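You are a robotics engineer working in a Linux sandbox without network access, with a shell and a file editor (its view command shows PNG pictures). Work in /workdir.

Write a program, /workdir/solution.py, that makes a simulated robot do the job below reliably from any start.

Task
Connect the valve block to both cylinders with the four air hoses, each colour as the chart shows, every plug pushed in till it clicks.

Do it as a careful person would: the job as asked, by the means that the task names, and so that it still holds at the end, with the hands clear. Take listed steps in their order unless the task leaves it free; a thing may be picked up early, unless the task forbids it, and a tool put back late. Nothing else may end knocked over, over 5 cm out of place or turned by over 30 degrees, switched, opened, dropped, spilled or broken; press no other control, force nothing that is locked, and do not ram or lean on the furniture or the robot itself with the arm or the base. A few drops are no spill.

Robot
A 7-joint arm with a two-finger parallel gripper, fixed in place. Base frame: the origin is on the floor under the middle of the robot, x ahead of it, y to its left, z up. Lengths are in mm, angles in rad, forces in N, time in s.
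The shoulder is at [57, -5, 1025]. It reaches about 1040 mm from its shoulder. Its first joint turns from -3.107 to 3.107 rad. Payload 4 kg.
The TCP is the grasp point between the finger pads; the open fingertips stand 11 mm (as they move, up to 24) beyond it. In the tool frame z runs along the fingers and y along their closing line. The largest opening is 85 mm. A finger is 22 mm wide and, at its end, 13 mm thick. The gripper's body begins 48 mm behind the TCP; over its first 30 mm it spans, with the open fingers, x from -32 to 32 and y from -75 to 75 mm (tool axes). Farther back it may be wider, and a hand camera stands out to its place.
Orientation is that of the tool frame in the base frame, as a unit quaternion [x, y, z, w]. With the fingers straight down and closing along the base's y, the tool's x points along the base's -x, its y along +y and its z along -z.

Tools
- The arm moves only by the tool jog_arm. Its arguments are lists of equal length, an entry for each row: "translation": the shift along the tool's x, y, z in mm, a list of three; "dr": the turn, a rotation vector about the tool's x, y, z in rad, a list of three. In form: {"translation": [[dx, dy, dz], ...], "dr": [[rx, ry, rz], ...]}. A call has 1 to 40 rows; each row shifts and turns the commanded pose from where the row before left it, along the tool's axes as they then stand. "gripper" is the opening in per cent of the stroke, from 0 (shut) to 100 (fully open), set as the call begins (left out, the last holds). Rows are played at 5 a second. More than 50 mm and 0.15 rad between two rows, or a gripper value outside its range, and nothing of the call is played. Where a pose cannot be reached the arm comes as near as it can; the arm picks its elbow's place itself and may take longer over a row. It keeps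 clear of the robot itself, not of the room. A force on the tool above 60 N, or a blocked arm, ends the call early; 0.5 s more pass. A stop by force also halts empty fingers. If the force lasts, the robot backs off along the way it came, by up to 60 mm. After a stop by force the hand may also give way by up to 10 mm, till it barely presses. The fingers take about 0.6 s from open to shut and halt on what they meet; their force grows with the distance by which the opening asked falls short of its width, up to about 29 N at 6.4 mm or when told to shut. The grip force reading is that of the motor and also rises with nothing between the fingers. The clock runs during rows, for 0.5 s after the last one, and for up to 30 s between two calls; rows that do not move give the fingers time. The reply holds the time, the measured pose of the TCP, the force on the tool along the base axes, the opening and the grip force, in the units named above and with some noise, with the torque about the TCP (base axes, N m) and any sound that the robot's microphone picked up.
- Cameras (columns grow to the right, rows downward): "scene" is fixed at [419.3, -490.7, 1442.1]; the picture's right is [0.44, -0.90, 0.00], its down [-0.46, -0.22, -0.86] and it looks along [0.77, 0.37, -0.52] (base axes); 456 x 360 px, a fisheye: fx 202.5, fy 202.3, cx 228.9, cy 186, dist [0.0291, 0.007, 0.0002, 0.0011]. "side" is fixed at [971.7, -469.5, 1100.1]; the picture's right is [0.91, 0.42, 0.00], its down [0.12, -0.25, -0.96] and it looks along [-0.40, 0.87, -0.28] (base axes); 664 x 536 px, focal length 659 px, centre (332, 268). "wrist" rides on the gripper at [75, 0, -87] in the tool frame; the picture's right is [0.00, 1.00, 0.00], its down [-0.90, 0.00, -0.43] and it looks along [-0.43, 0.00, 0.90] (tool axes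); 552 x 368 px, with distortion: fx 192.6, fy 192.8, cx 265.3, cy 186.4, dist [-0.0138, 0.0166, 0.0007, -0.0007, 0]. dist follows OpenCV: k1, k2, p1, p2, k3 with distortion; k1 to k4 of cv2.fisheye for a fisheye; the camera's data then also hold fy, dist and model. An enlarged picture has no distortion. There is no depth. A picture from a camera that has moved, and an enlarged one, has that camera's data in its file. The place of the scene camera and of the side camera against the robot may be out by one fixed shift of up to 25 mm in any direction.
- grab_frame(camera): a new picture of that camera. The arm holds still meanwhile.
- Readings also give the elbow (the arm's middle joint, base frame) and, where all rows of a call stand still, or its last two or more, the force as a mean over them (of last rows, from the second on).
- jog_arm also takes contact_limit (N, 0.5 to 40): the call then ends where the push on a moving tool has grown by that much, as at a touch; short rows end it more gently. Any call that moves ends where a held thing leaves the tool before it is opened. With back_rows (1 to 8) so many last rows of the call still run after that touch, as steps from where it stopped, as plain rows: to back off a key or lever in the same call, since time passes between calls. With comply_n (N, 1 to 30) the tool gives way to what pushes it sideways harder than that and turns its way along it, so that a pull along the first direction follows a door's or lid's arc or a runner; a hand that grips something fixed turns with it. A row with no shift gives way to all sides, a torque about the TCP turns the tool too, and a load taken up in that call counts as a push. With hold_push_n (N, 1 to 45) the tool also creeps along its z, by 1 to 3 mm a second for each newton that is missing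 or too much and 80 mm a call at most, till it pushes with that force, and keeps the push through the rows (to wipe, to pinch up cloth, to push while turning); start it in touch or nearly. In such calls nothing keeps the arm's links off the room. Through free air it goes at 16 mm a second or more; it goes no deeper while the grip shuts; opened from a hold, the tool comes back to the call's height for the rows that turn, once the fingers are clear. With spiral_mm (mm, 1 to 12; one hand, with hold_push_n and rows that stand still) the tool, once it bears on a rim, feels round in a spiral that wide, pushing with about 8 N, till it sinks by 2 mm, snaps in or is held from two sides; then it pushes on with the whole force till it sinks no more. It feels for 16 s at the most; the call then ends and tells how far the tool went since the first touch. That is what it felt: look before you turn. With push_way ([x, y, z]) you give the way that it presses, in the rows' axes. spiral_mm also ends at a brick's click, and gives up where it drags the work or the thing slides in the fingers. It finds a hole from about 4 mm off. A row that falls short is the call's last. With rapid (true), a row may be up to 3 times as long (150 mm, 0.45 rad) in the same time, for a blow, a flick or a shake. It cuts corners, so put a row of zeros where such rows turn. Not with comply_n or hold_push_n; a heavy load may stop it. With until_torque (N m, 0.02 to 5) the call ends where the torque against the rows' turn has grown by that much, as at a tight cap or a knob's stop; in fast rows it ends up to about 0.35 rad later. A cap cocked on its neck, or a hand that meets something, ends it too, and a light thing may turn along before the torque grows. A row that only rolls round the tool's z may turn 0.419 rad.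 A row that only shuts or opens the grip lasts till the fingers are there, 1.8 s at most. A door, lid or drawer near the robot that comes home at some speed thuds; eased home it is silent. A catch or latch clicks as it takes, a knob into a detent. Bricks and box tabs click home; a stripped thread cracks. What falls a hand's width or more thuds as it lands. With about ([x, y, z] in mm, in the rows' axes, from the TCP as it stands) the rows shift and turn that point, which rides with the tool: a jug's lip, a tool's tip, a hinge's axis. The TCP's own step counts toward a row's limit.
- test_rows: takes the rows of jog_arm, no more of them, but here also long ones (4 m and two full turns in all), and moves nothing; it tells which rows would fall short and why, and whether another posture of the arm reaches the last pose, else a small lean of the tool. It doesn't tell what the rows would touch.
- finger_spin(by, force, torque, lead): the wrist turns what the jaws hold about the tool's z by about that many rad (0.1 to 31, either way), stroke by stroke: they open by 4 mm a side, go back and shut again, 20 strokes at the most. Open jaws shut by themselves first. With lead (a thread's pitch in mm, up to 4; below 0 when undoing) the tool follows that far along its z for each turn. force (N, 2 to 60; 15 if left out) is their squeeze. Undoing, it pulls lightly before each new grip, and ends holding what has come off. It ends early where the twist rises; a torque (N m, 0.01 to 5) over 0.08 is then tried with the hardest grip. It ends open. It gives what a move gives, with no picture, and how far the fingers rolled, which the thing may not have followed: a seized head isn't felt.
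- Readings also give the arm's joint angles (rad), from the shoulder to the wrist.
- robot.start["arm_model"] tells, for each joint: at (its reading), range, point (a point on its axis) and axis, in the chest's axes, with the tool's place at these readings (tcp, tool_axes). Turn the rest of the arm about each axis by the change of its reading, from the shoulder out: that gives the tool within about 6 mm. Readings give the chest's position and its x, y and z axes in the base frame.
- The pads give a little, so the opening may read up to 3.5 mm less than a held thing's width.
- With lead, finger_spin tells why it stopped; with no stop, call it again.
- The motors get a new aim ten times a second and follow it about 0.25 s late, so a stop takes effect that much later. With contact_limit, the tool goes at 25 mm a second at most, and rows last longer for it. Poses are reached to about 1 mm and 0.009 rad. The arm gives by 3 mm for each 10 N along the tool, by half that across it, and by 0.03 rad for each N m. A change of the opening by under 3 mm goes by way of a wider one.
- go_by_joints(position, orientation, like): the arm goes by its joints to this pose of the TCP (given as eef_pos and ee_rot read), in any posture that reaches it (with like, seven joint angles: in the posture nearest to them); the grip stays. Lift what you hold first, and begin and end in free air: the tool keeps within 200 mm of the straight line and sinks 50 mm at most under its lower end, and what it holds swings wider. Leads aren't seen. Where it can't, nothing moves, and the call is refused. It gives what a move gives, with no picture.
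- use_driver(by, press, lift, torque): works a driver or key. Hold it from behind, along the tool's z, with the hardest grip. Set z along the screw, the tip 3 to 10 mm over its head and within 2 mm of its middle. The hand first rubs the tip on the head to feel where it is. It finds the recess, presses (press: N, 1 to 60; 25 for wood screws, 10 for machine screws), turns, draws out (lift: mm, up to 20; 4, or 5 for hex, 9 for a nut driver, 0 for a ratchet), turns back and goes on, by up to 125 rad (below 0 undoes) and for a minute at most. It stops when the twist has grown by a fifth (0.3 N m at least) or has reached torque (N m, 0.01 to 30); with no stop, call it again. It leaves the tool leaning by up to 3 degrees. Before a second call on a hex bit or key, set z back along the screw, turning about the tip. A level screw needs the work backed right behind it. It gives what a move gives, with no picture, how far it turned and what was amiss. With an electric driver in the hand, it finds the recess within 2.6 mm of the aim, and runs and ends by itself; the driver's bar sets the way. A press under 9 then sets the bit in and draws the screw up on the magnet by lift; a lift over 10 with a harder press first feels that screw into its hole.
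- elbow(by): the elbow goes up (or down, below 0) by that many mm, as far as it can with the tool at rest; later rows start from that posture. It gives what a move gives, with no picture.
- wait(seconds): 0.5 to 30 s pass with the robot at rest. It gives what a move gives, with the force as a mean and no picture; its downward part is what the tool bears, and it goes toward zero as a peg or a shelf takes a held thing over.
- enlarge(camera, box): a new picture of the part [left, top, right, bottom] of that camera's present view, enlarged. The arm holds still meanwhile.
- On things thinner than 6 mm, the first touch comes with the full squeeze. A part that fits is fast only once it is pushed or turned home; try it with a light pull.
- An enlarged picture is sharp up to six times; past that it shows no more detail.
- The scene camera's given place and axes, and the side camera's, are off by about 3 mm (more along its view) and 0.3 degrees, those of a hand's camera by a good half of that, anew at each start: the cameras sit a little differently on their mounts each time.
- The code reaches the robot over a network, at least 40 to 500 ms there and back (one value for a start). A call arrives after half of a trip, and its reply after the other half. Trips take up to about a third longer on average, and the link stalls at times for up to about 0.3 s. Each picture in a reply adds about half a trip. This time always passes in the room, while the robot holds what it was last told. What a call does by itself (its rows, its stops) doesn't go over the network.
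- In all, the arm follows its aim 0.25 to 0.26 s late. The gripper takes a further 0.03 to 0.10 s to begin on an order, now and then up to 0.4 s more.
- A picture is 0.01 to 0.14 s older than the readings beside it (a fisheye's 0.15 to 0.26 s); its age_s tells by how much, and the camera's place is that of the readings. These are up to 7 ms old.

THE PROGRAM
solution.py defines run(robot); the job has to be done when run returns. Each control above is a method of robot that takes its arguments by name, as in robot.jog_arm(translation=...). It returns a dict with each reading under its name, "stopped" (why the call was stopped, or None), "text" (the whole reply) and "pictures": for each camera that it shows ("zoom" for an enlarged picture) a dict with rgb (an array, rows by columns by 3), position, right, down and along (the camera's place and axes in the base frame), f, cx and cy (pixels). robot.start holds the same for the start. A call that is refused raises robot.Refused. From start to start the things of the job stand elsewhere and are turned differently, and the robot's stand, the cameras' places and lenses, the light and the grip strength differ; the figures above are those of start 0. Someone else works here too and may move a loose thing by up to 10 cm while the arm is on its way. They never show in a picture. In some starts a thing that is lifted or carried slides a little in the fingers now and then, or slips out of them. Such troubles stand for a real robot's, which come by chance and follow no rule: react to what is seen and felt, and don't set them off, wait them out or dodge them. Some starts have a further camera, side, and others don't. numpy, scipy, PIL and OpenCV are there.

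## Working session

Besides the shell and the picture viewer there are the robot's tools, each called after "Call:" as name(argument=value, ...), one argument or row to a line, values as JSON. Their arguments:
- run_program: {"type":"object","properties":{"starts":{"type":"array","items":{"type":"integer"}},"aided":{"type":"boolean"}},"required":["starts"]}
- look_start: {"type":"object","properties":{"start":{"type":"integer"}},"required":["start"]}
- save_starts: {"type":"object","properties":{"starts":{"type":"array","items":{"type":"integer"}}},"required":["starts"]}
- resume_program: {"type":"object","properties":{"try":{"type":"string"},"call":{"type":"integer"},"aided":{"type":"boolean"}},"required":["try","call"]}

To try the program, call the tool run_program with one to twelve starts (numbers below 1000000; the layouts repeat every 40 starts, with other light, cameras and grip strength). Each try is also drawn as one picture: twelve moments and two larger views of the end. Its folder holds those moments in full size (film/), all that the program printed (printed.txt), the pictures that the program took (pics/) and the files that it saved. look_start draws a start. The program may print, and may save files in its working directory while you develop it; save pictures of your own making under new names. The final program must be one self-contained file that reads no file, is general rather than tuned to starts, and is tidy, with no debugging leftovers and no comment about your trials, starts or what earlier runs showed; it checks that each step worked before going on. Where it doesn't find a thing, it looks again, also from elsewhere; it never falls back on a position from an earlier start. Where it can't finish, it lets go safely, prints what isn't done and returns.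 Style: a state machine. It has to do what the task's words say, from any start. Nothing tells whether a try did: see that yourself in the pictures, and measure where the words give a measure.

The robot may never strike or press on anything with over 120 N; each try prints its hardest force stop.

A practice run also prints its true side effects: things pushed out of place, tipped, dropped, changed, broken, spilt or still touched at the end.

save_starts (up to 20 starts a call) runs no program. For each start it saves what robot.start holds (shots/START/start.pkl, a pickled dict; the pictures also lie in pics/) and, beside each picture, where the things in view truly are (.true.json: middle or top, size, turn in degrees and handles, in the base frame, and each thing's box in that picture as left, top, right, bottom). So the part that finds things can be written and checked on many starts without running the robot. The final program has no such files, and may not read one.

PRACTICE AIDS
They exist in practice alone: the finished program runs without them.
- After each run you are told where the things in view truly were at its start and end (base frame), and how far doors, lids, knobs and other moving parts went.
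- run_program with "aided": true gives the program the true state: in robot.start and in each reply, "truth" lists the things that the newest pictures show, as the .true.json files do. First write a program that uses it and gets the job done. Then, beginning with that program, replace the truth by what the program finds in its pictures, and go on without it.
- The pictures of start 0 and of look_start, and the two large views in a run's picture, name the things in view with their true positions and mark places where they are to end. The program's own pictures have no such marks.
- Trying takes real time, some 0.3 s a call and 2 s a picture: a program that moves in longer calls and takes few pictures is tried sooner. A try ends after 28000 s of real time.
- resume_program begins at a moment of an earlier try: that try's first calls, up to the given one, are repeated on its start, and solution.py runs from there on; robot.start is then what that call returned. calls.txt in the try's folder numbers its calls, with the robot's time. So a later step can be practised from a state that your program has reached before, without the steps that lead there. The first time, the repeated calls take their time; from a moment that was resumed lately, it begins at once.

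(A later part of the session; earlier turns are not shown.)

View /workdir/tmp/end.png

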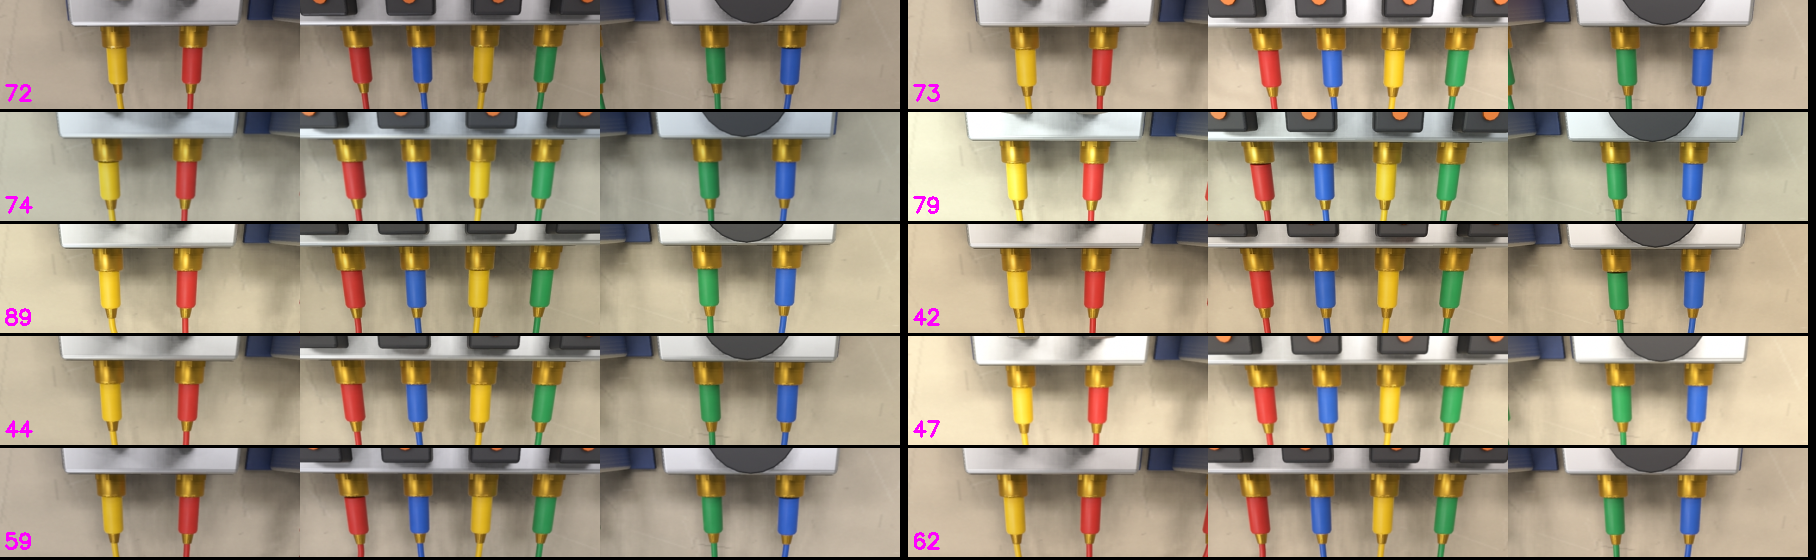

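Call:
run_program(
  starts=[63,65,68,75,76,78,94,96,104,101,80,91],
)

```text
start 63: the program ran to its end; ended at 632 s after 305 calls; force stops 0; side effects: none; picture: runs/035_start63/film.png
truly, at the start (base frame, mm): red air hose middle [646.0, 162.0, 743.0]; red plug middle [515.0, 185.0, 747.0], turned -74.0 degrees; red plug middle [529.0, 137.0, 747.0], turned -74.0 degrees; blue air hose middle [241.0, 687.0, 745.0]; blue plug middle [122.0, 656.0, 749.0], turned 98.0 degrees; blue plug middle [129.0, 625.0, 747.0], turned 123.0 degrees; yellow air hose middle [225.0, 585.0, 743.0]; yellow plug middle [109.0, 525.0, 747.0], turned -54.0 degrees; yellow plug middle [140.0, 486.0, 747.0], turned -52.0 degrees; green air hose middle [626.0, 71.0, 743.0]; green plug middle [522.0, -12.0, 747.0], turned -17.0 degrees; green plug middle [569.0, -27.0, 747.0], turned -17.0 degrees
truly, at the end (base frame, mm): red air hose middle [267.0, 332.0, 761.0]; red plug middle [317.0, 447.0, 780.0], turned 135.0 degrees; red plug middle [382.0, 381.0, 780.0], turned 135.0 degrees; blue air hose middle [435.0, 197.0, 771.0]; blue plug middle [585.0, 178.0, 780.0], turned -45.0 degrees; blue plug middle [415.0, 348.0, 780.0], turned -44.0 degrees; yellow air hose middle [283.0, 323.0, 760.0]; yellow plug middle [447.0, 316.0, 780.0], turned 135.0 degrees; yellow plug middle [277.0, 486.0, 780.0], turned 135.0 degrees; green air hose middle [405.0, 199.0, 759.0]; green plug middle [546.0, 218.0, 780.0], turned 135.0 degrees; green plug middle [480.0, 284.0, 780.0], turned 135.0 degrees; hose chart middle [592.0, 545.0, 873.0], turned -46.0 degrees
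All four hoses are connected as the chart shows.

start 65: the program ran to its end; ended at 565 s after 256 calls; force stops 0; side effects: none; picture: runs/035_start65/film.png
truly, at the start (base frame, mm): red air hose middle [500.0, 296.0, 778.0]; red plug middle [447.0, 202.0, 747.0], turned -15.0 degrees; red plug middle [496.0, 188.0, 747.0], turned -16.0 degrees; blue air hose middle [17.0, 674.0, 743.0]; blue plug middle [-102.0, 620.0, 747.0], turned -55.0 degrees; blue plug middle [-73.0, 580.0, 747.0], turned -55.0 degrees; yellow air hose middle [164.0, 680.0, 743.0]; yellow plug middle [76.0, 599.0, 747.0], turned -53.0 degrees; yellow plug middle [106.0, 559.0, 747.0], turned -53.0 degrees; green air hose middle [569.0, 170.0, 743.0]; green plug middle [445.0, 130.0, 747.0], turned -62.0 degrees; green plug middle [468.0, 86.0, 747.0], turned -62.0 degrees
truly, at the end (base frame, mm): red air hose middle [162.0, 435.0, 762.0]; red plug middle [276.0, 487.0, 780.0], turned 134.0 degrees; red plug middle [211.0, 553.0, 780.0], turned 135.0 degrees; blue air hose middle [312.0, 291.0, 763.0]; blue plug middle [479.0, 284.0, 780.0], turned 135.0 degrees; blue plug middle [309.0, 454.0, 780.0], turned 135.0 degrees; yellow air hose middle [188.0, 424.0, 757.0]; yellow plug middle [341.0, 421.0, 780.0], turned 135.0 degrees; yellow plug middle [171.0, 593.0, 780.0], turned 135.0 degrees; green air hose middle [317.0, 269.0, 758.0]; green plug middle [440.0, 324.0, 780.0], turned 135.0 degrees; green plug middle [373.0, 389.0, 780.0], turned 135.0 degrees; hose chart middle [502.0, 598.0, 873.0], turned -58.0 degrees
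All four hoses are connected as the chart shows.

start 68: the program ran to its end; ended at 781 s after 388 calls; force stops 0; side effects: none; picture: runs/035_start68/film.png
truly, at the start (base frame, mm): red air hose middle [507.0, -339.0, 743.0]; red plug middle [426.0, -253.0, 747.0], turned -73.0 degrees; red plug middle [441.0, -300.0, 747.0], turned -73.0 degrees; blue air hose middle [584.0, 274.0, 743.0]; blue plug middle [496.0, 370.0, 747.0], turned -126.0 degrees; blue plug middle [466.0, 330.0, 747.0], turned -126.0 degrees; yellow air hose middle [514.0, 90.0, 800.0]; yellow plug middle [449.0, 175.0, 747.0], turned -114.0 degrees; yellow plug middle [428.0, 129.0, 747.0], turned -114.0 degrees; green air hose middle [625.0, -513.0, 743.0]; green plug middle [498.0, -481.0, 747.0], turned -93.0 degrees; green plug middle [496.0, -531.0, 747.0], turned -93.0 degrees; hose chart middle [783.0, -202.0, 873.0], turned -93.0 degrees
truly, at the end (base frame, mm): red air hose middle [482.0, 54.0, 787.0]; red plug middle [490.0, 92.0, 780.0], turned 90.0 degrees; red plug middle [490.0, -1.0, 780.0], turned 90.0 degrees; blue air hose middle [378.0, -167.0, 759.0]; blue plug middle [489.0, -288.0, 780.0], turned 89.0 degrees; blue plug middle [490.0, -47.0, 780.0], turned 90.0 degrees; yellow air hose middle [385.0, 38.0, 784.0]; yellow plug middle [490.0, -93.0, 780.0], turned 90.0 degrees; yellow plug middle [490.0, 148.0, 780.0], turned 91.0 degrees; green air hose middle [365.0, -185.0, 760.0]; green plug middle [490.0, -232.0, 780.0], turned 90.0 degrees; green plug middle [490.0, -139.0, 780.0], turned 90.0 degrees; hose chart middle [783.0, -202.0, 873.0], turned -93.0 degrees
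All four hoses are connected as the chart shows.

start 75: the program ran to its end; ended at 627 s after 301 calls; force stops 0; side effects: none; picture: runs/035_start75/film.png
truly, at the start (base frame, mm): red air hose middle [538.0, -374.0, 743.0]; red plug middle [435.0, -292.0, 747.0], turned -113.0 degrees; red plug middle [415.0, -338.0, 747.0], turned -113.0 degrees; blue air hose middle [509.0, 350.0, 743.0]; blue plug middle [393.0, 410.0, 747.0], turned -107.0 degrees; blue plug middle [379.0, 362.0, 747.0], turned -107.0 degrees; yellow air hose middle [480.0, 204.0, 743.0]; yellow plug middle [356.0, 185.0, 747.0], turned -78.0 degrees; yellow plug middle [366.0, 136.0, 747.0], turned -78.0 degrees; green air hose middle [446.0, -539.0, 743.0]; green plug middle [359.0, -442.0, 747.0], turned -127.0 degrees; green plug middle [329.0, -482.0, 747.0], turned -127.0 degrees; hose chart middle [743.0, -80.0, 873.0], turned -82.0 degrees
truly, at the end (base frame, mm): red air hose middle [365.0, 54.0, 761.0]; red plug middle [490.0, -1.0, 780.0], turned 90.0 degrees; red plug middle [490.0, 92.0, 780.0], turned 90.0 degrees; blue air hose middle [377.0, -166.0, 763.0]; blue plug middle [490.0, -288.0, 780.0], turned 90.0 degrees; blue plug middle [490.0, -47.0, 780.0], turned 90.0 degrees; yellow air hose middle [379.0, 24.0, 758.0]; yellow plug middle [490.0, -93.0, 779.0], turned 89.0 degrees; yellow plug middle [490.0, 148.0, 780.0], turned 91.0 degrees; green air hose middle [371.0, -181.0, 758.0]; green plug middle [488.0, -139.0, 780.0], turned 90.0 degrees; green plug middle [489.0, -232.0, 780.0], turned 90.0 degrees; hose chart middle [743.0, -80.0, 873.0], turned -82.0 degrees
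All four hoses are connected as the chart shows.

start 76: the program ran to its end; ended at 602 s after 275 calls; force stops 0; side effects: none; picture: runs/035_start76/film.png
truly, at the start (base frame, mm): red air hose middle [478.0, -131.0, 771.0]; red plug middle [365.0, -158.0, 747.0], turned -76.0 degrees; red plug middle [380.0, -208.0, 747.0], turned -74.0 degrees; blue air hose middle [627.0, 508.0, 743.0]; blue plug middle [499.0, 534.0, 747.0], turned -90.0 degrees; blue plug middle [499.0, 484.0, 747.0], turned -90.0 degrees; yellow air hose middle [555.0, 393.0, 743.0]; yellow plug middle [425.0, 402.0, 747.0], turned -83.0 degrees; yellow plug middle [431.0, 352.0, 747.0], turned -83.0 degrees; green air hose middle [466.0, -290.0, 743.0]; green plug middle [336.0, -276.0, 747.0], turned -86.0 degrees; green plug middle [340.0, -326.0, 747.0], turned -86.0 degrees; hose chart middle [748.0, -50.0, 873.0], turned -86.0 degrees
truly, at the end (base frame, mm): red air hose middle [366.0, 139.0, 771.0]; red plug middle [490.0, 99.0, 780.0], turned 90.0 degrees; red plug middle [490.0, 192.0, 780.0], turned 90.0 degrees; blue air hose middle [376.0, -65.0, 762.0]; blue plug middle [489.0, -188.0, 780.0], turned 90.0 degrees; blue plug middle [489.0, 53.0, 780.0], turned 90.0 degrees; yellow air hose middle [379.0, 128.0, 759.0]; yellow plug middle [490.0, 7.0, 780.0], turned 90.0 degrees; yellow plug middle [490.0, 248.0, 780.0], turned 90.0 degrees; green air hose middle [365.0, -83.0, 758.0]; green plug middle [490.0, -132.0, 780.0], turned 90.0 degrees; green plug middle [490.0, -39.0, 780.0], turned 90.0 degrees; hose chart middle [748.0, -50.0, 873.0], turned -86.0 degrees
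All four hoses are connected as the chart shows.

start 78: the program ran to its end; ended at 620 s after 276 calls; force stops 0; side effects: none; picture: runs/035_start78/film.png
truly, at the start (base frame, mm): red air hose middle [769.0, 156.0, 745.0]; red plug middle [641.0, 102.0, 747.0], turned -60.0 degrees; red plug middle [679.0, 77.0, 748.0], turned -65.0 degrees; blue air hose middle [222.0, 716.0, 743.0]; blue plug middle [131.0, 623.0, 747.0], turned -34.0 degrees; blue plug middle [173.0, 595.0, 747.0], turned -34.0 degrees; yellow air hose middle [336.0, 563.0, 743.0]; yellow plug middle [210.0, 544.0, 747.0], turned -75.0 degrees; yellow plug middle [223.0, 496.0, 747.0], turned -75.0 degrees; green air hose middle [779.0, 78.0, 745.0]; green plug middle [678.0, -1.0, 747.0], turned -41.0 degrees; green plug middle [713.0, -36.0, 747.0], turned -41.0 degrees
truly, at the end (base frame, mm): red air hose middle [298.0, 288.0, 760.0]; red plug middle [418.0, 345.0, 780.0], turned 135.0 degrees; red plug middle [352.0, 412.0, 780.0], turned 135.0 degrees; blue air hose middle [456.0, 150.0, 758.0]; blue plug middle [620.0, 142.0, 780.0], turned 135.0 degrees; blue plug middle [450.0, 313.0, 780.0], turned 135.0 degrees; yellow air hose middle [322.0, 284.0, 761.0]; yellow plug middle [483.0, 281.0, 780.0], turned 135.0 degrees; yellow plug middle [313.0, 451.0, 780.0], turned 135.0 degrees; green air hose middle [457.0, 130.0, 759.0]; green plug middle [581.0, 182.0, 780.0], turned 135.0 degrees; green plug middle [515.0, 248.0, 780.0], turned 135.0 degrees; hose chart middle [636.0, 478.0, 873.0], turned -41.0 degrees
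All four hoses are connected as the chart shows.

start 94: the program ran to its end; ended at 605 s after 268 calls; force stops 0; side effects: none; picture: runs/035_start94/film.png
truly, at the start (base frame, mm): red air hose middle [491.0, -387.0, 743.0]; red plug middle [366.0, -343.0, 747.0], turned -72.0 degrees; red plug middle [381.0, -390.0, 747.0], turned -72.0 degrees; blue air hose middle [503.0, 408.0, 739.0]; blue plug middle [383.0, 358.0, 748.0], turned -55.0 degrees; blue plug middle [412.0, 317.0, 747.0], turned -55.0 degrees; yellow air hose middle [525.0, 158.0, 743.0]; yellow plug middle [409.0, 151.0, 747.0], turned -95.0 degrees; yellow plug middle [405.0, 101.0, 747.0], turned -95.0 degrees; green air hose middle [616.0, -597.0, 743.0]; green plug middle [486.0, -584.0, 747.0], turned -85.0 degrees; green plug middle [490.0, -633.0, 747.0], turned -85.0 degrees; hose chart middle [752.0, -49.0, 873.0], turned -92.0 degrees
truly, at the end (base frame, mm): red air hose middle [374.0, 30.0, 761.0]; red plug middle [490.0, -51.0, 780.0], turned 90.0 degrees; red plug middle [490.0, 42.0, 780.0], turned 90.0 degrees; blue air hose middle [377.0, -215.0, 764.0]; blue plug middle [490.0, -338.0, 780.0], turned 90.0 degrees; blue plug middle [489.0, -97.0, 780.0], turned 91.0 degrees; yellow air hose middle [383.0, -34.0, 759.0]; yellow plug middle [490.0, -143.0, 780.0], turned 89.0 degrees; yellow plug middle [490.0, 98.0, 780.0], turned 90.0 degrees; green air hose middle [372.0, -230.0, 758.0]; green plug middle [490.0, -189.0, 780.0], turned 90.0 degrees; green plug middle [489.0, -282.0, 780.0], turned 89.0 degrees; hose chart middle [752.0, -49.0, 873.0], turned -92.0 degrees
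All four hoses are connected as the chart shows.

start 96: the program ran to its end; ended at 646 s after 306 calls; force stops 0; side effects: none; picture: runs/035_start96/film.png
truly, at the start (base frame, mm): red air hose middle [570.0, 198.0, 743.0]; red plug middle [455.0, 139.0, 747.0], turned -21.0 degrees; red plug middle [501.0, 121.0, 747.0], turned -21.0 degrees; blue air hose middle [198.0, 738.0, 743.0]; blue plug middle [84.0, 673.0, 747.0], turned -50.0 degrees; blue plug middle [117.0, 635.0, 747.0], turned -50.0 degrees; yellow air hose middle [188.0, 588.0, 743.0]; yellow plug middle [69.0, 564.0, 747.0], turned -81.0 degrees; yellow plug middle [77.0, 515.0, 747.0], turned -81.0 degrees; green air hose middle [729.0, 53.0, 743.0]; green plug middle [599.0, 62.0, 747.0], turned -83.0 degrees; green plug middle [605.0, 13.0, 747.0], turned -83.0 degrees
truly, at the end (base frame, mm): red air hose middle [241.0, 437.0, 762.0]; red plug middle [382.0, 452.0, 780.0], turned 135.0 degrees; red plug middle [317.0, 517.0, 780.0], turned 136.0 degrees; blue air hose middle [419.0, 256.0, 764.0]; blue plug middle [585.0, 249.0, 780.0], turned 135.0 degrees; blue plug middle [415.0, 419.0, 780.0], turned 135.0 degrees; yellow air hose middle [288.0, 389.0, 758.0]; yellow plug middle [446.0, 386.0, 780.0], turned 134.0 degrees; yellow plug middle [277.0, 557.0, 780.0], turned 136.0 degrees; green air hose middle [423.0, 235.0, 758.0]; green plug middle [546.0, 289.0, 780.0], turned 135.0 degrees; green plug middle [480.0, 354.0, 780.0], turned 135.0 degrees; hose chart middle [642.0, 589.0, 873.0], turned -53.0 degrees
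All four hoses are connected as the chart shows.

start 104: the program ran to its end; ended at 619 s after 293 calls; force stops 0; side effects: none; picture: runs/035_start104/film.png
truly, at the start (base frame, mm): red air hose middle [778.0, 50.0, 743.0]; red plug middle [648.0, 43.0, 747.0], turned -76.0 degrees; red plug middle [660.0, -6.0, 747.0], turned -76.0 degrees; blue air hose middle [141.0, 711.0, 741.0]; blue plug middle [99.0, 588.0, 747.0], turned -8.0 degrees; blue plug middle [148.0, 581.0, 747.0], turned -8.0 degrees; yellow air hose middle [321.0, 579.0, 743.0]; yellow plug middle [218.0, 499.0, 747.0], turned -41.0 degrees; yellow plug middle [256.0, 466.0, 747.0], turned -41.0 degrees; green air hose middle [934.0, 19.0, 743.0]; green plug middle [803.0, 16.0, 747.0], turned -78.0 degrees; green plug middle [814.0, -33.0, 747.0], turned -78.0 degrees
truly, at the end (base frame, mm): red air hose middle [365.0, 363.0, 760.0]; red plug middle [488.0, 416.0, 780.0], turned 135.0 degrees; red plug middle [423.0, 482.0, 780.0], turned 135.0 degrees; blue air hose middle [525.0, 221.0, 765.0]; blue plug middle [691.0, 213.0, 780.0], turned 135.0 degrees; blue plug middle [521.0, 384.0, 780.0], turned 135.0 degrees; yellow air hose middle [390.0, 358.0, 758.0]; yellow plug middle [553.0, 351.0, 779.0], turned 135.0 degrees; yellow plug middle [383.0, 522.0, 780.0], turned 135.0 degrees; green air hose middle [532.0, 206.0, 759.0]; green plug middle [586.0, 319.0, 780.0], turned 135.0 degrees; green plug middle [652.0, 253.0, 780.0], turned 134.0 degrees; hose chart middle [740.0, 563.0, 873.0], turned -37.0 degrees
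All four hoses are connected as the chart shows.

start 101: the program ran to its end; ended at 764 s after 364 calls; force stops 1, the hardest at 60 N; side effects: none; picture: runs/035_start101/film.png
truly, at the start (base frame, mm): red air hose middle [699.0, 228.0, 743.0]; red plug middle [574.0, 238.0, 747.0], turned -42.0 degrees; red plug middle [611.0, 204.0, 747.0], turned -42.0 degrees; blue air hose middle [225.0, 594.0, 743.0]; blue plug middle [115.0, 524.0, 747.0], turned -46.0 degrees; blue plug middle [150.0, 488.0, 747.0], turned -46.0 degrees; yellow air hose middle [370.0, 697.0, 744.0]; yellow plug middle [256.0, 635.0, 748.0], turned -50.0 degrees; yellow plug middle [287.0, 597.0, 747.0], turned -51.0 degrees; green air hose middle [882.0, 140.0, 743.0]; green plug middle [768.0, 76.0, 747.0], turned -50.0 degrees; green plug middle [801.0, 38.0, 747.0], turned -50.0 degrees
truly, at the end (base frame, mm): red air hose middle [310.0, 451.0, 763.0]; red plug middle [453.0, 452.0, 780.0], turned 135.0 degrees; red plug middle [387.0, 517.0, 780.0], turned 135.0 degrees; blue air hose middle [490.0, 256.0, 764.0]; blue plug middle [656.0, 249.0, 780.0], turned 135.0 degrees; blue plug middle [486.0, 419.0, 780.0], turned 135.0 degrees; yellow air hose middle [355.0, 392.0, 757.0]; yellow plug middle [517.0, 386.0, 780.0], turned 135.0 degrees; yellow plug middle [348.0, 557.0, 780.0], turned 136.0 degrees; green air hose middle [496.0, 242.0, 759.0]; green plug middle [551.0, 354.0, 780.0], turned 135.0 degrees; green plug middle [616.0, 288.0, 780.0], turned 135.0 degrees; hose chart middle [665.0, 633.0, 873.0], turned -51.0 degrees
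All four hoses are connected as the chart shows.

start 80: the program ran to its end; ended at 646 s after 302 calls; force stops 0; side effects: none; picture: runs/035_start80/film.png
truly, at the start (base frame, mm): red air hose middle [706.0, 123.0, 743.0]; red plug middle [609.0, 32.0, 747.0], turned -31.0 degrees; red plug middle [652.0, 7.0, 747.0], turned -31.0 degrees; blue air hose middle [234.0, 604.0, 743.0]; blue plug middle [106.0, 580.0, 747.0], turned -68.0 degrees; blue plug middle [125.0, 533.0, 747.0], turned -68.0 degrees; yellow air hose middle [384.0, 630.0, 743.0]; yellow plug middle [273.0, 564.0, 747.0], turned -50.0 degrees; yellow plug middle [305.0, 526.0, 747.0], turned -47.0 degrees; green air hose middle [924.0, 119.0, 743.0]; green plug middle [799.0, 83.0, 747.0], turned -63.0 degrees; green plug middle [821.0, 38.0, 747.0], turned -63.0 degrees
truly, at the end (base frame, mm): red air hose middle [361.0, 367.0, 761.0]; red plug middle [488.0, 417.0, 780.0], turned 135.0 degrees; red plug middle [423.0, 482.0, 780.0], turned 135.0 degrees; blue air hose middle [524.0, 221.0, 763.0]; blue plug middle [691.0, 214.0, 780.0], turned 135.0 degrees; blue plug middle [521.0, 384.0, 780.0], turned 136.0 degrees; yellow air hose middle [390.0, 358.0, 758.0]; yellow plug middle [553.0, 352.0, 780.0], turned 135.0 degrees; yellow plug middle [383.0, 522.0, 780.0], turned 135.0 degrees; green air hose middle [530.0, 200.0, 758.0]; green plug middle [652.0, 253.0, 780.0], turned 135.0 degrees; green plug middle [586.0, 319.0, 780.0], turned 135.0 degrees; hose chart middle [822.0, 510.0, 873.0], turned -33.0 degrees
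All four hoses are connected as the chart shows.

start 91: the program ran to its end; ended at 574 s after 268 calls; force stops 0; side effects: none; picture: runs/035_start91/film.png
truly, at the start (base frame, mm): red air hose middle [474.0, -241.0, 743.0]; red plug middle [347.0, -200.0, 747.0], turned -83.0 degrees; red plug middle [352.0, -249.0, 747.0], turned -83.0 degrees; blue air hose middle [467.0, 520.0, 743.0]; blue plug middle [345.0, 474.0, 747.0], turned -59.0 degrees; blue plug middle [370.0, 432.0, 747.0], turned -59.0 degrees; yellow air hose middle [608.0, 313.0, 745.0]; yellow plug middle [483.0, 342.0, 747.0], turned -96.0 degrees; yellow plug middle [477.0, 293.0, 748.0], turned -96.0 degrees; green air hose middle [461.0, -386.0, 743.0]; green plug middle [331.0, -374.0, 747.0], turned -84.0 degrees; green plug middle [336.0, -424.0, 747.0], turned -84.0 degrees
truly, at the end (base frame, mm): red air hose middle [368.0, 168.0, 762.0]; red plug middle [490.0, 99.0, 780.0], turned 90.0 degrees; red plug middle [490.0, 192.0, 780.0], turned 90.0 degrees; blue air hose middle [377.0, -66.0, 764.0]; blue plug middle [490.0, -188.0, 780.0], turned 90.0 degrees; blue plug middle [490.0, 53.0, 780.0], turned 90.0 degrees; yellow air hose middle [379.0, 125.0, 760.0]; yellow plug middle [490.0, 7.0, 780.0], turned 90.0 degrees; yellow plug middle [490.0, 248.0, 780.0], turned 90.0 degrees; green air hose middle [365.0, -84.0, 758.0]; green plug middle [490.0, -132.0, 780.0], turned 90.0 degrees; green plug middle [490.0, -39.0, 780.0], turned 90.0 degrees
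All four hoses are connected as the chart shows.
```

```bash
cd /workdir && md5sum solution.py && wc -l solution.py && ls && ls runs | tail -30 && cat endsheet.py
```

```text
2901c28785713b7429666831a88f6427  solution.py
1483 solution.py
aft.py
arm0.py
build.sh
chart_box.py
chk_rail.py
clk.py
clk2.py
colstat.py
dbg30.py
dbg49.py
devlib.py
ed.py
endsheet.py
exp.py
exp2.py
final.py
kin0.py
land.py
lib0.py
ls.py
mkres.py
pics
pp.sh
ps.sh
pst.py
pv.py
res.py
res_edge.py
runs
sheet.py
shots
show.py
solution.py
src
src_024
src_028
src_031
src_033
start0
t1.py
t10.py
t2.py
t3.py
t4.py
t5.py
t6.py
t7.py
t8.py
t9.py
t_fit.py
t_rail.py
t_rail2.py
tmp
tri.py
zreal.py
032_start67
032_start69
032_start71
033_start14
033_start24
033_start9
034_start110
034_start42
034_start44
034_start47
034_start59
034_start62
034_start72
034_start73
034_start74
034_start77
034_start79
034_start89
035_start101
035_start104
035_start63
035_start65
035_start68
035_start75
035_start76
035_start78
035_start80
035_start91
035_start94
035_start96
import glob,cv2,numpy as np,sys
rows=[]
for r in sys.argv[1:]:
    Z=sorted(glob.glob('/workdir/runs/%s/pics/*zoom*.png'%r))
    im=np.hstack([cv2.resize(cv2.imread(f)[60:260],(300,109),interpolation=cv2.INTER_AREA) for f in Z[-3:]])
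    cv2.putText(im,r.split('start')[1],(4,100),0,0.7,(255,0,255),2); rows.append(np.pad(im,((0,3),(0,8),(0,0))))
cv2.imwrite('/workdir/tmp/end.png',np.vstack([np.hstack(rows[i:i+2]) for i in range(0,len(rows),2)]))
```

```bash
cd /workdir && ls runs/035_start101 && cat runs/035_start101/printed.txt && grep -n -i "stop\|force" runs/035_start101/calls.txt | head -40; head -20 runs/035_start101/calls.txt
```

```text
calls.txt
film
film.png
pics
printed.txt
solution.py
All four hoses are connected as the chart shows.
1 3.8 s jog_arm
2 19.7 s go_by_joints
3 21.7 s jog_arm
4 21.9 s grab_frame
5 22.2 s enlarge
6 24.8 s jog_arm
7 25.0 s enlarge
8 27.5 s jog_arm
9 27.7 s enlarge
10 30.5 s jog_arm
11 30.7 s grab_frame
12 31.1 s enlarge
13 33.8 s jog_arm
14 42.9 s go_by_joints
15 44.2 s jog_arm
16 44.4 s enlarge
17 48.9 s jog_arm
18 49.0 s enlarge
19 50.6 s jog_arm
20 50.8 s enlarge
```

```bash
cd /workdir && python3 endsheet.py 035_start63 035_start65 035_start68 035_start75 035_start76 035_start78 035_start94 035_start96 035_start104 035_start101 035_start80 035_start91 && cat runs/035_start101/calls.txt | awk '{printf "%s:%s:%s  ", $1,$2,$4} END {print ""}' | fold -w 200; ls runs/035_start101/film runs/035_start101/pics | head -150
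```

```text
1:3.8:jog_arm  2:19.7:go_by_joints  3:21.7:jog_arm  4:21.9:grab_frame  5:22.2:enlarge  6:24.8:jog_arm  7:25.0:enlarge  8:27.5:jog_arm  9:27.7:enlarge  10:30.5:jog_arm  11:30.7:grab_frame  12:31.1:enla
rge  13:33.8:jog_arm  14:42.9:go_by_joints  15:44.2:jog_arm  16:44.4:enlarge  17:48.9:jog_arm  18:49.0:enlarge  19:50.6:jog_arm  20:50.8:enlarge  21:51.2:enlarge  22:52.0:enlarge  23:52.4:enlarge  24:
52.7:enlarge  25:55.1:jog_arm  26:55.3:enlarge  27:57.6:jog_arm  28:58.6:jog_arm  29:59.9:jog_arm  30:61.4:jog_arm  31:63.0:jog_arm  32:64.7:jog_arm  33:69.5:jog_arm  34:72.2:jog_arm  35:73.6:jog_arm 
 36:74.9:jog_arm  37:76.8:jog_arm  38:78.1:jog_arm  39:79.7:jog_arm  40:79.9:enlarge  41:80.4:enlarge  42:81.0:enlarge  43:81.4:enlarge  44:81.7:enlarge  45:84.2:jog_arm  46:84.5:enlarge  47:86.7:jog_
arm  48:87.8:jog_arm  49:89.1:jog_arm  50:90.5:jog_arm  51:92.2:jog_arm  52:93.7:jog_arm  53:99.3:jog_arm  54:105.6:jog_arm  55:112.9:jog_arm  56:114.7:jog_arm  57:114.9:enlarge  58:116.9:jog_arm  59:
117.0:enlarge  60:118.8:jog_arm  61:120.1:jog_arm  62:122.4:jog_arm  63:126.0:jog_arm  64:128.3:jog_arm  65:130.6:jog_arm  66:131.9:jog_arm  67:133.6:jog_arm  68:135.0:jog_arm  69:137.1:jog_arm  70:14
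4.3:go_by_joints  71:145.6:jog_arm  72:145.8:enlarge  73:150.8:jog_arm  74:150.9:enlarge  75:153.1:jog_arm  76:154.1:jog_arm  77:155.3:jog_arm  78:156.8:jog_arm  79:158.5:jog_arm  80:159.9:jog_arm  81
:166.7:jog_arm  82:168.5:jog_arm  83:168.7:enlarge  84:170.8:jog_arm  85:170.9:enlarge  86:172.7:jog_arm  87:174.0:jog_arm  88:175.3:jog_arm  89:176.5:jog_arm  90:178.8:jog_arm  91:182.5:jog_arm  92:1
84.8:jog_arm  93:186.2:jog_arm  94:187.5:jog_arm  95:189.2:jog_arm  96:190.5:jog_arm  97:193.8:jog_arm  98:202.6:go_by_joints  99:203.9:jog_arm  100:204.1:enlarge  101:207.4:jog_arm  102:207.6:enlarge
  103:209.5:jog_arm  104:215.0:jog_arm  105:216.2:jog_arm  106:217.5:jog_arm  107:218.9:jog_arm  108:220.7:jog_arm  109:222.3:jog_arm  110:225.8:jog_arm  111:228.5:jog_arm  112:229.9:jog_arm  113:231.
2:jog_arm  114:232.9:jog_arm  115:234.9:jog_arm  116:236.9:jog_arm  117:245.5:go_by_joints  118:246.8:jog_arm  119:247.0:enlarge  120:250.0:jog_arm  121:250.2:enlarge  122:252.1:jog_arm  123:253.1:jog
_arm  124:254.3:jog_arm  125:255.8:jog_arm  126:257.5:jog_arm  127:259.0:jog_arm  128:264.5:jog_arm  129:270.8:jog_arm  130:279.4:jog_arm  131:281.3:jog_arm  132:281.5:enlarge  133:283.3:jog_arm  134:
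283.5:enlarge  135:285.3:jog_arm  136:286.6:jog_arm  137:288.8:jog_arm  138:292.5:jog_arm  139:296.2:jog_arm  140:298.5:jog_arm  141:301.2:jog_arm  142:302.5:jog_arm  143:304.2:jog_arm  144:305.5:jog_
arm  145:307.3:jog_arm  146:314.6:go_by_joints  147:316.0:jog_arm  148:316.2:enlarge  149:322.0:jog_arm  150:322.2:enlarge  151:324.5:jog_arm  152:325.4:jog_arm  153:326.6:jog_arm  154:327.9:jog_arm  
155:329.2:jog_arm  156:330.4:jog_arm  157:331.9:jog_arm  158:333.6:jog_arm  159:334.6:jog_arm  160:337.6:jog_arm  161:340.1:jog_arm  162:341.6:jog_arm  163:342.9:jog_arm  164:344.7:jog_arm  165:346.1:
jog_arm  166:347.6:jog_arm  167:355.0:go_by_joints  168:356.3:jog_arm  169:356.7:enlarge  170:362.2:jog_arm  171:362.4:enlarge  172:363.9:jog_arm  173:366.2:jog_arm  174:367.2:jog_arm  175:368.5:jog_a
rm  176:370.0:jog_arm  177:371.8:jog_arm  178:372.8:jog_arm  179:374.3:jog_arm  180:379.3:jog_arm  181:382.2:jog_arm  182:383.6:jog_arm  183:385.1:jog_arm  184:386.9:jog_arm  185:388.9:jog_arm  186:39
2.6:jog_arm  187:392.8:enlarge  188:398.8:jog_arm  189:398.9:enlarge  190:401.1:jog_arm  191:401.9:jog_arm  192:403.2:jog_arm  193:404.5:jog_arm  194:405.9:jog_arm  195:407.4:jog_arm  196:409.0:jog_ar
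m  197:410.1:jog_arm  198:411.8:jog_arm  199:415.3:jog_arm  200:417.6:jog_arm  201:419.2:jog_arm  202:420.4:jog_arm  203:422.1:jog_arm  204:423.4:jog_arm  205:424.9:jog_arm  206:432.2:go_by_joints  20
7:433.5:jog_arm  208:433.7:enlarge  209:439.5:jog_arm  210:439.7:enlarge  211:441.8:jog_arm  212:442.6:jog_arm  213:443.9:jog_arm  214:445.6:jog_arm  215:447.2:jog_arm  216:448.7:jog_arm  217:456.6:jo
g_arm  218:458.5:jog_arm  219:458.6:enlarge  220:460.6:jog_arm  221:460.8:enlarge  222:462.6:jog_arm  223:463.9:jog_arm  224:465.2:jog_arm  225:466.4:jog_arm  226:468.7:jog_arm  227:472.4:jog_arm  228
:476.1:jog_arm  229:478.3:jog_arm  230:480.7:jog_arm  231:481.9:jog_arm  232:483.6:jog_arm  233:484.9:jog_arm  234:487.9:jog_arm  235:493.9:go_by_joints  236:495.2:jog_arm  237:495.4:enlarge  238:498.
1:jog_arm  239:498.3:enlarge  240:500.4:jog_arm  241:501.3:jog_arm  242:502.6:jog_arm  243:503.9:jog_arm  244:505.3:jog_arm  245:507.0:jog_arm  246:508.5:jog_arm  247:514.1:jog_arm  248:522.8:jog_arm 
 249:531.1:jog_arm  250:533.0:jog_arm  251:533.2:enlarge  252:535.1:jog_arm  253:535.2:enlarge  254:536.9:jog_arm  255:538.2:jog_arm  256:539.5:jog_arm  257:540.8:jog_arm  258:543.0:jog_arm  259:546.7
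:jog_arm  260:549.0:jog_arm  261:551.3:jog_arm  262:552.6:jog_arm  263:554.3:jog_arm  264:555.5:jog_arm  265:557.7:jog_arm  266:567.1:go_by_joints  267:568.3:jog_arm  268:568.5:enlarge  269:573.7:jog_
arm  270:573.8:enlarge  271:576.2:jog_arm  272:577.0:jog_arm  273:578.3:jog_arm  274:579.6:jog_arm  275:581.2:jog_arm  276:582.9:jog_arm  277:584.4:jog_arm  278:590.0:jog_arm  279:591.9:jog_arm  280:5
92.1:enlarge  281:594.0:jog_arm  282:594.1:enlarge  283:595.8:jog_arm  284:598.1:jog_arm  285:601.8:jog_arm  286:604.0:jog_arm  287:605.5:jog_arm  288:606.8:jog_arm  289:608.5:jog_arm  290:609.7:jog_a
rm  291:612.9:jog_arm  292:622.0:go_by_joints  293:623.2:jog_arm  294:623.4:enlarge  295:626.7:jog_arm  296:626.9:enlarge  297:629.0:jog_arm  298:629.9:jog_arm  299:631.2:jog_arm  300:632.5:jog_arm  3
01:634.1:jog_arm  302:635.7:jog_arm  303:637.4:jog_arm  304:642.9:jog_arm  305:651.6:jog_arm  306:653.3:jog_arm  307:661.8:jog_arm  308:663.6:jog_arm  309:663.8:enlarge  310:665.8:jog_arm  311:666.0:e
nlarge  312:667.6:jog_arm  313:668.9:jog_arm  314:670.1:jog_arm  315:671.4:jog_arm  316:673.7:jog_arm  317:677.4:jog_arm  318:679.6:jog_arm  319:681.1:jog_arm  320:682.4:jog_arm  321:684.1:jog_arm  32
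2:685.4:jog_arm  323:687.2:jog_arm  324:695.9:go_by_joints  325:697.2:jog_arm  326:697.4:enlarge  327:702.3:jog_arm  328:702.5:enlarge  329:704.7:jog_arm  330:705.6:jog_arm  331:706.9:jog_arm  332:708
.1:jog_arm  333:709.4:jog_arm  334:710.9:jog_arm  335:712.7:jog_arm  336:714.2:jog_arm  337:720.1:jog_arm  338:721.9:jog_arm  339:722.1:enlarge  340:723.9:jog_arm  341:724.1:enlarge  342:725.9:jog_arm
  343:727.1:jog_arm  344:728.4:jog_arm  345:729.7:jog_arm  346:732.0:jog_arm  347:735.7:jog_arm  348:738.0:jog_arm  349:739.4:jog_arm  350:740.7:jog_arm  351:742.4:jog_arm  352:743.6:jog_arm  353:746.
3:jog_arm  354:753.6:go_by_joints  355:754.9:jog_arm  356:755.1:enlarge  357:756.0:jog_arm  358:758.1:jog_arm  359:758.3:enlarge  360:759.2:jog_arm  361:761.3:jog_arm  362:761.5:enlarge  363:762.9:jog
_arm  364:763.9:jog_arm  
runs/035_start101/film:
00_0s.png
01_43s.png
02_70s.png
03_106s.png
04_137s.png
05_177s.png
06_229s.png
07_296s.png
08_374s.png
09_523s.png
10_652s.png
11_764s.png

runs/035_start101/pics:
000_scene.json
000_scene.png
000_side.json
000_side.png
000_wrist.json
000_wrist.png
005_wrist.json
005_wrist.png
006_zoom.json
006_zoom.png
009_zoom.json
009_zoom.png
011_zoom.json
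011_zoom.png
014_wrist.json
014_wrist.png
015_zoom.json
015_zoom.png
020_zoom.json
020_zoom.png
023_zoom.json
023_zoom.png
025_zoom.json
025_zoom.png
026_zoom.json
026_zoom.png
027_zoom.json
027_zoom.png
028_zoom.json
028_zoom.png
029_zoom.json
029_zoom.png
032_zoom.json
032_zoom.png
049_zoom.json
049_zoom.png
050_zoom.json
050_zoom.png
052_zoom.json
052_zoom.png
053_zoom.json
053_zoom.png
054_zoom.json
054_zoom.png
056_zoom.json
056_zoom.png
072_zoom.json
072_zoom.png
074_zoom.json
074_zoom.png
091_zoom.json
091_zoom.png
093_zoom.json
093_zoom.png
104_zoom.json
104_zoom.png
106_zoom.json
106_zoom.png
124_zoom.json
124_zoom.png
126_zoom.json
126_zoom.png
146_zoom.json
146_zoom.png
148_zoom.json
148_zoom.png
161_zoom.json
161_zoom.png
163_zoom.json
163_zoom.png
179_zoom.json
179_zoom.png
181_zoom.json
181_zoom.png
202_zoom.json
202_zoom.png
204_zoom.json
204_zoom.png
221_zoom.json
221_zoom.png
224_zoom.json
224_zoom.png
244_zoom.json
244_zoom.png
246_zoom.json
246_zoom.png
256_zoom.json
256_zoom.png
258_zoom.json
258_zoom.png
276_zoom.json
276_zoom.png
278_zoom.json
278_zoom.png
291_zoom.json
291_zoom.png
293_zoom.json
293_zoom.png
309_zoom.json
309_zoom.png
311_zoom.json
311_zoom.png
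322_zoom.json
322_zoom.png
324_zoom.json
324_zoom.png
337_zoom.json
337_zoom.png
339_zoom.json
339_zoom.png
353_zoom.json
353_zoom.png
355_zoom.json
355_zoom.png
371_zoom.json
371_zoom.png
373_zoom.json
373_zoom.png
384_zoom.json
384_zoom.png
387_zoom.json
387_zoom.png
402_zoom.json
402_zoom.png
405_zoom.json
405_zoom.png
408_zoom.json
408_zoom.png
```

View /workdir/tmp/end.png

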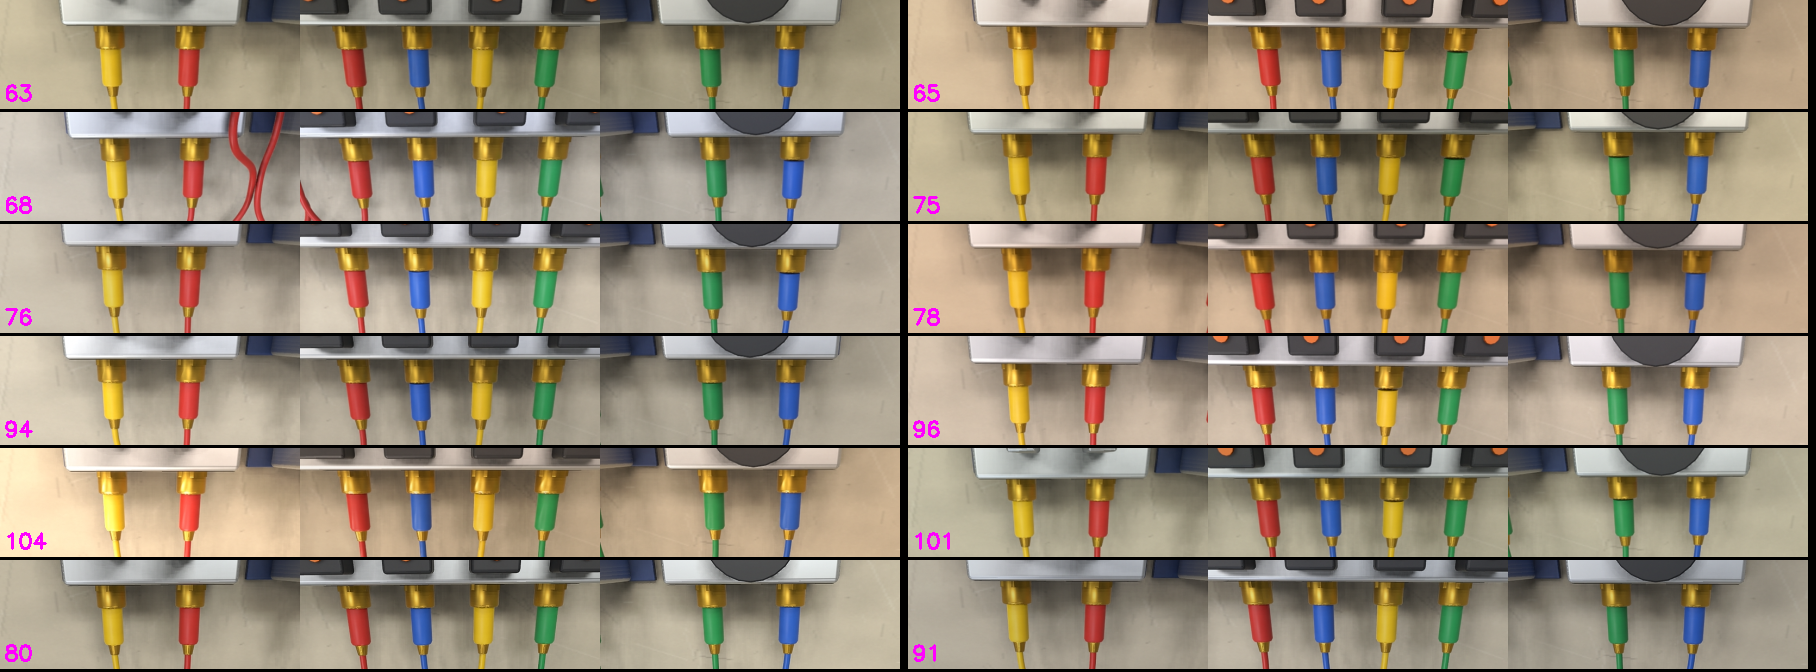

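View /workdir/runs/035_start101/film.png

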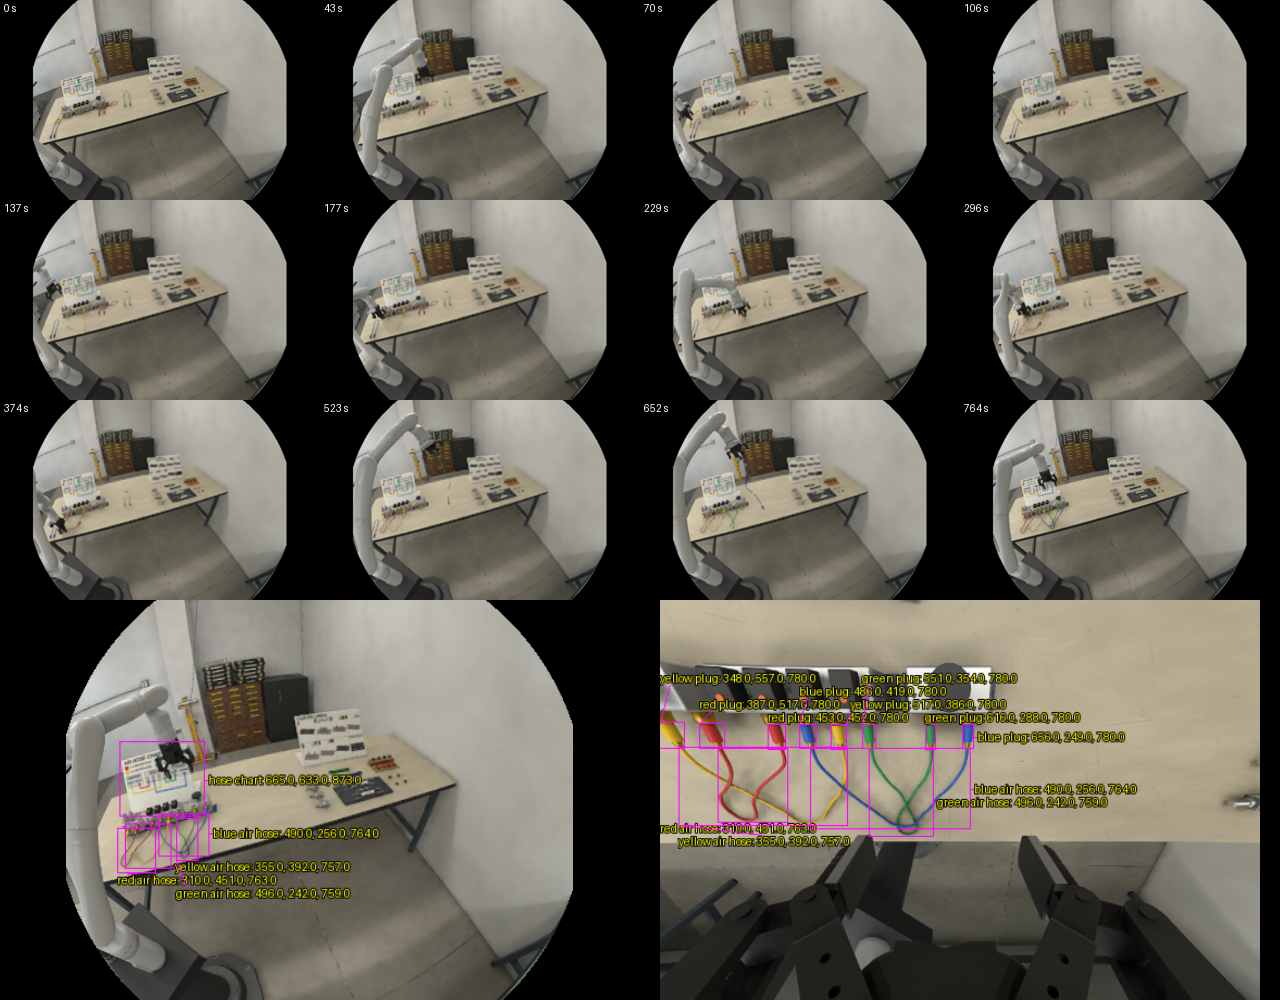

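```bash
cd /workdir && ls src && cat build.sh final.py && wc -l src/*
```

```text
a_head.py
b_plug.py
c_arm.py
d_plan.py
dev.py
e_job.py
#!/bin/bash
# build.sh [extra file]: dev build of solution.py
cd /workdir; cat src/[a-z]_*.py src/dev.py $1 > solution.py; python3 -c "import ast;ast.parse(open('solution.py').read())"
"""Builds the final solution.py from src/, without the practice logging."""
import ast, glob, re, sys
text = "\n".join(open(f).read() for f in sorted(glob.glob("src/[a-z]_*.py")))
text = "".join(line for line in text.splitlines(True) if not line.rstrip().endswith("#DEV"))
text = text.replace(", name=None)", ")").replace("except self.robot.Refused as why:", "except self.robot.Refused:")
text = re.sub(r'\.look\("\w+"\)', ".look()", text)
text = re.sub(r'(\.zoom\(.*), "(over|cross|held|ports|chartz|plug|seat)"\)', r"\1)", text)
text = re.sub(r"picture = (Picture\(reply.*)\n +return picture\n", r"return \1\n", text)
tree = ast.parse(text)
open(sys.argv[1] if len(sys.argv) > 1 else "solution.py", "w").write(text)
for k, line in enumerate(text.splitlines(), 1):
    if len(line) > 120: print("long", k, len(line), line.strip()[:60])
words = re.findall(r"\w+", text)
names = {n.name for n in ast.walk(tree) if isinstance(n, (ast.FunctionDef, ast.ClassDef))}
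names |= {n.id for n in ast.walk(tree) if isinstance(n, ast.Name)} | {n.attr for n in ast.walk(tree) if isinstance(n, ast.Attribute) and isinstance(n.ctx, ast.Store)}
names |= {a.asname or a.name for n in ast.walk(tree) if isinstance(n, (ast.Import, ast.ImportFrom)) for a in n.names}
import builtins
print("used once:", sorted(n for n in names if words.count(n) == 1 and n.upper() not in words and not hasattr(builtins, n)))
for f in ast.walk(tree):
    if isinstance(f, ast.FunctionDef):
        st = {n.id for n in ast.walk(f) if isinstance(n, ast.Name) and isinstance(n.ctx, ast.Store)} | {a.arg for a in f.args.args}
        ld = {n.id for n in ast.walk(f) if isinstance(n, ast.Name) and isinstance(n.ctx, ast.Load)}
        if st - ld - {"_", "self"}: print("unused in", f.name, st - ld - {"_", "self"})
print("no docstring:", [f.name for f in ast.walk(tree) if isinstance(f, (ast.FunctionDef, ast.ClassDef)) and not ast.get_docstring(f) and f.end_lineno - f.lineno > 3])
print(re.findall(r"trace\(|keep\(|note\(|_RAIL|_KEPT|open\(|DEV|truth", text), len(text.splitlines()), "lines")
  242 src/a_head.py
  219 src/b_plug.py
  250 src/c_arm.py
  211 src/d_plan.py
   33 src/dev.py
  588 src/e_job.py
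 1543 total
```

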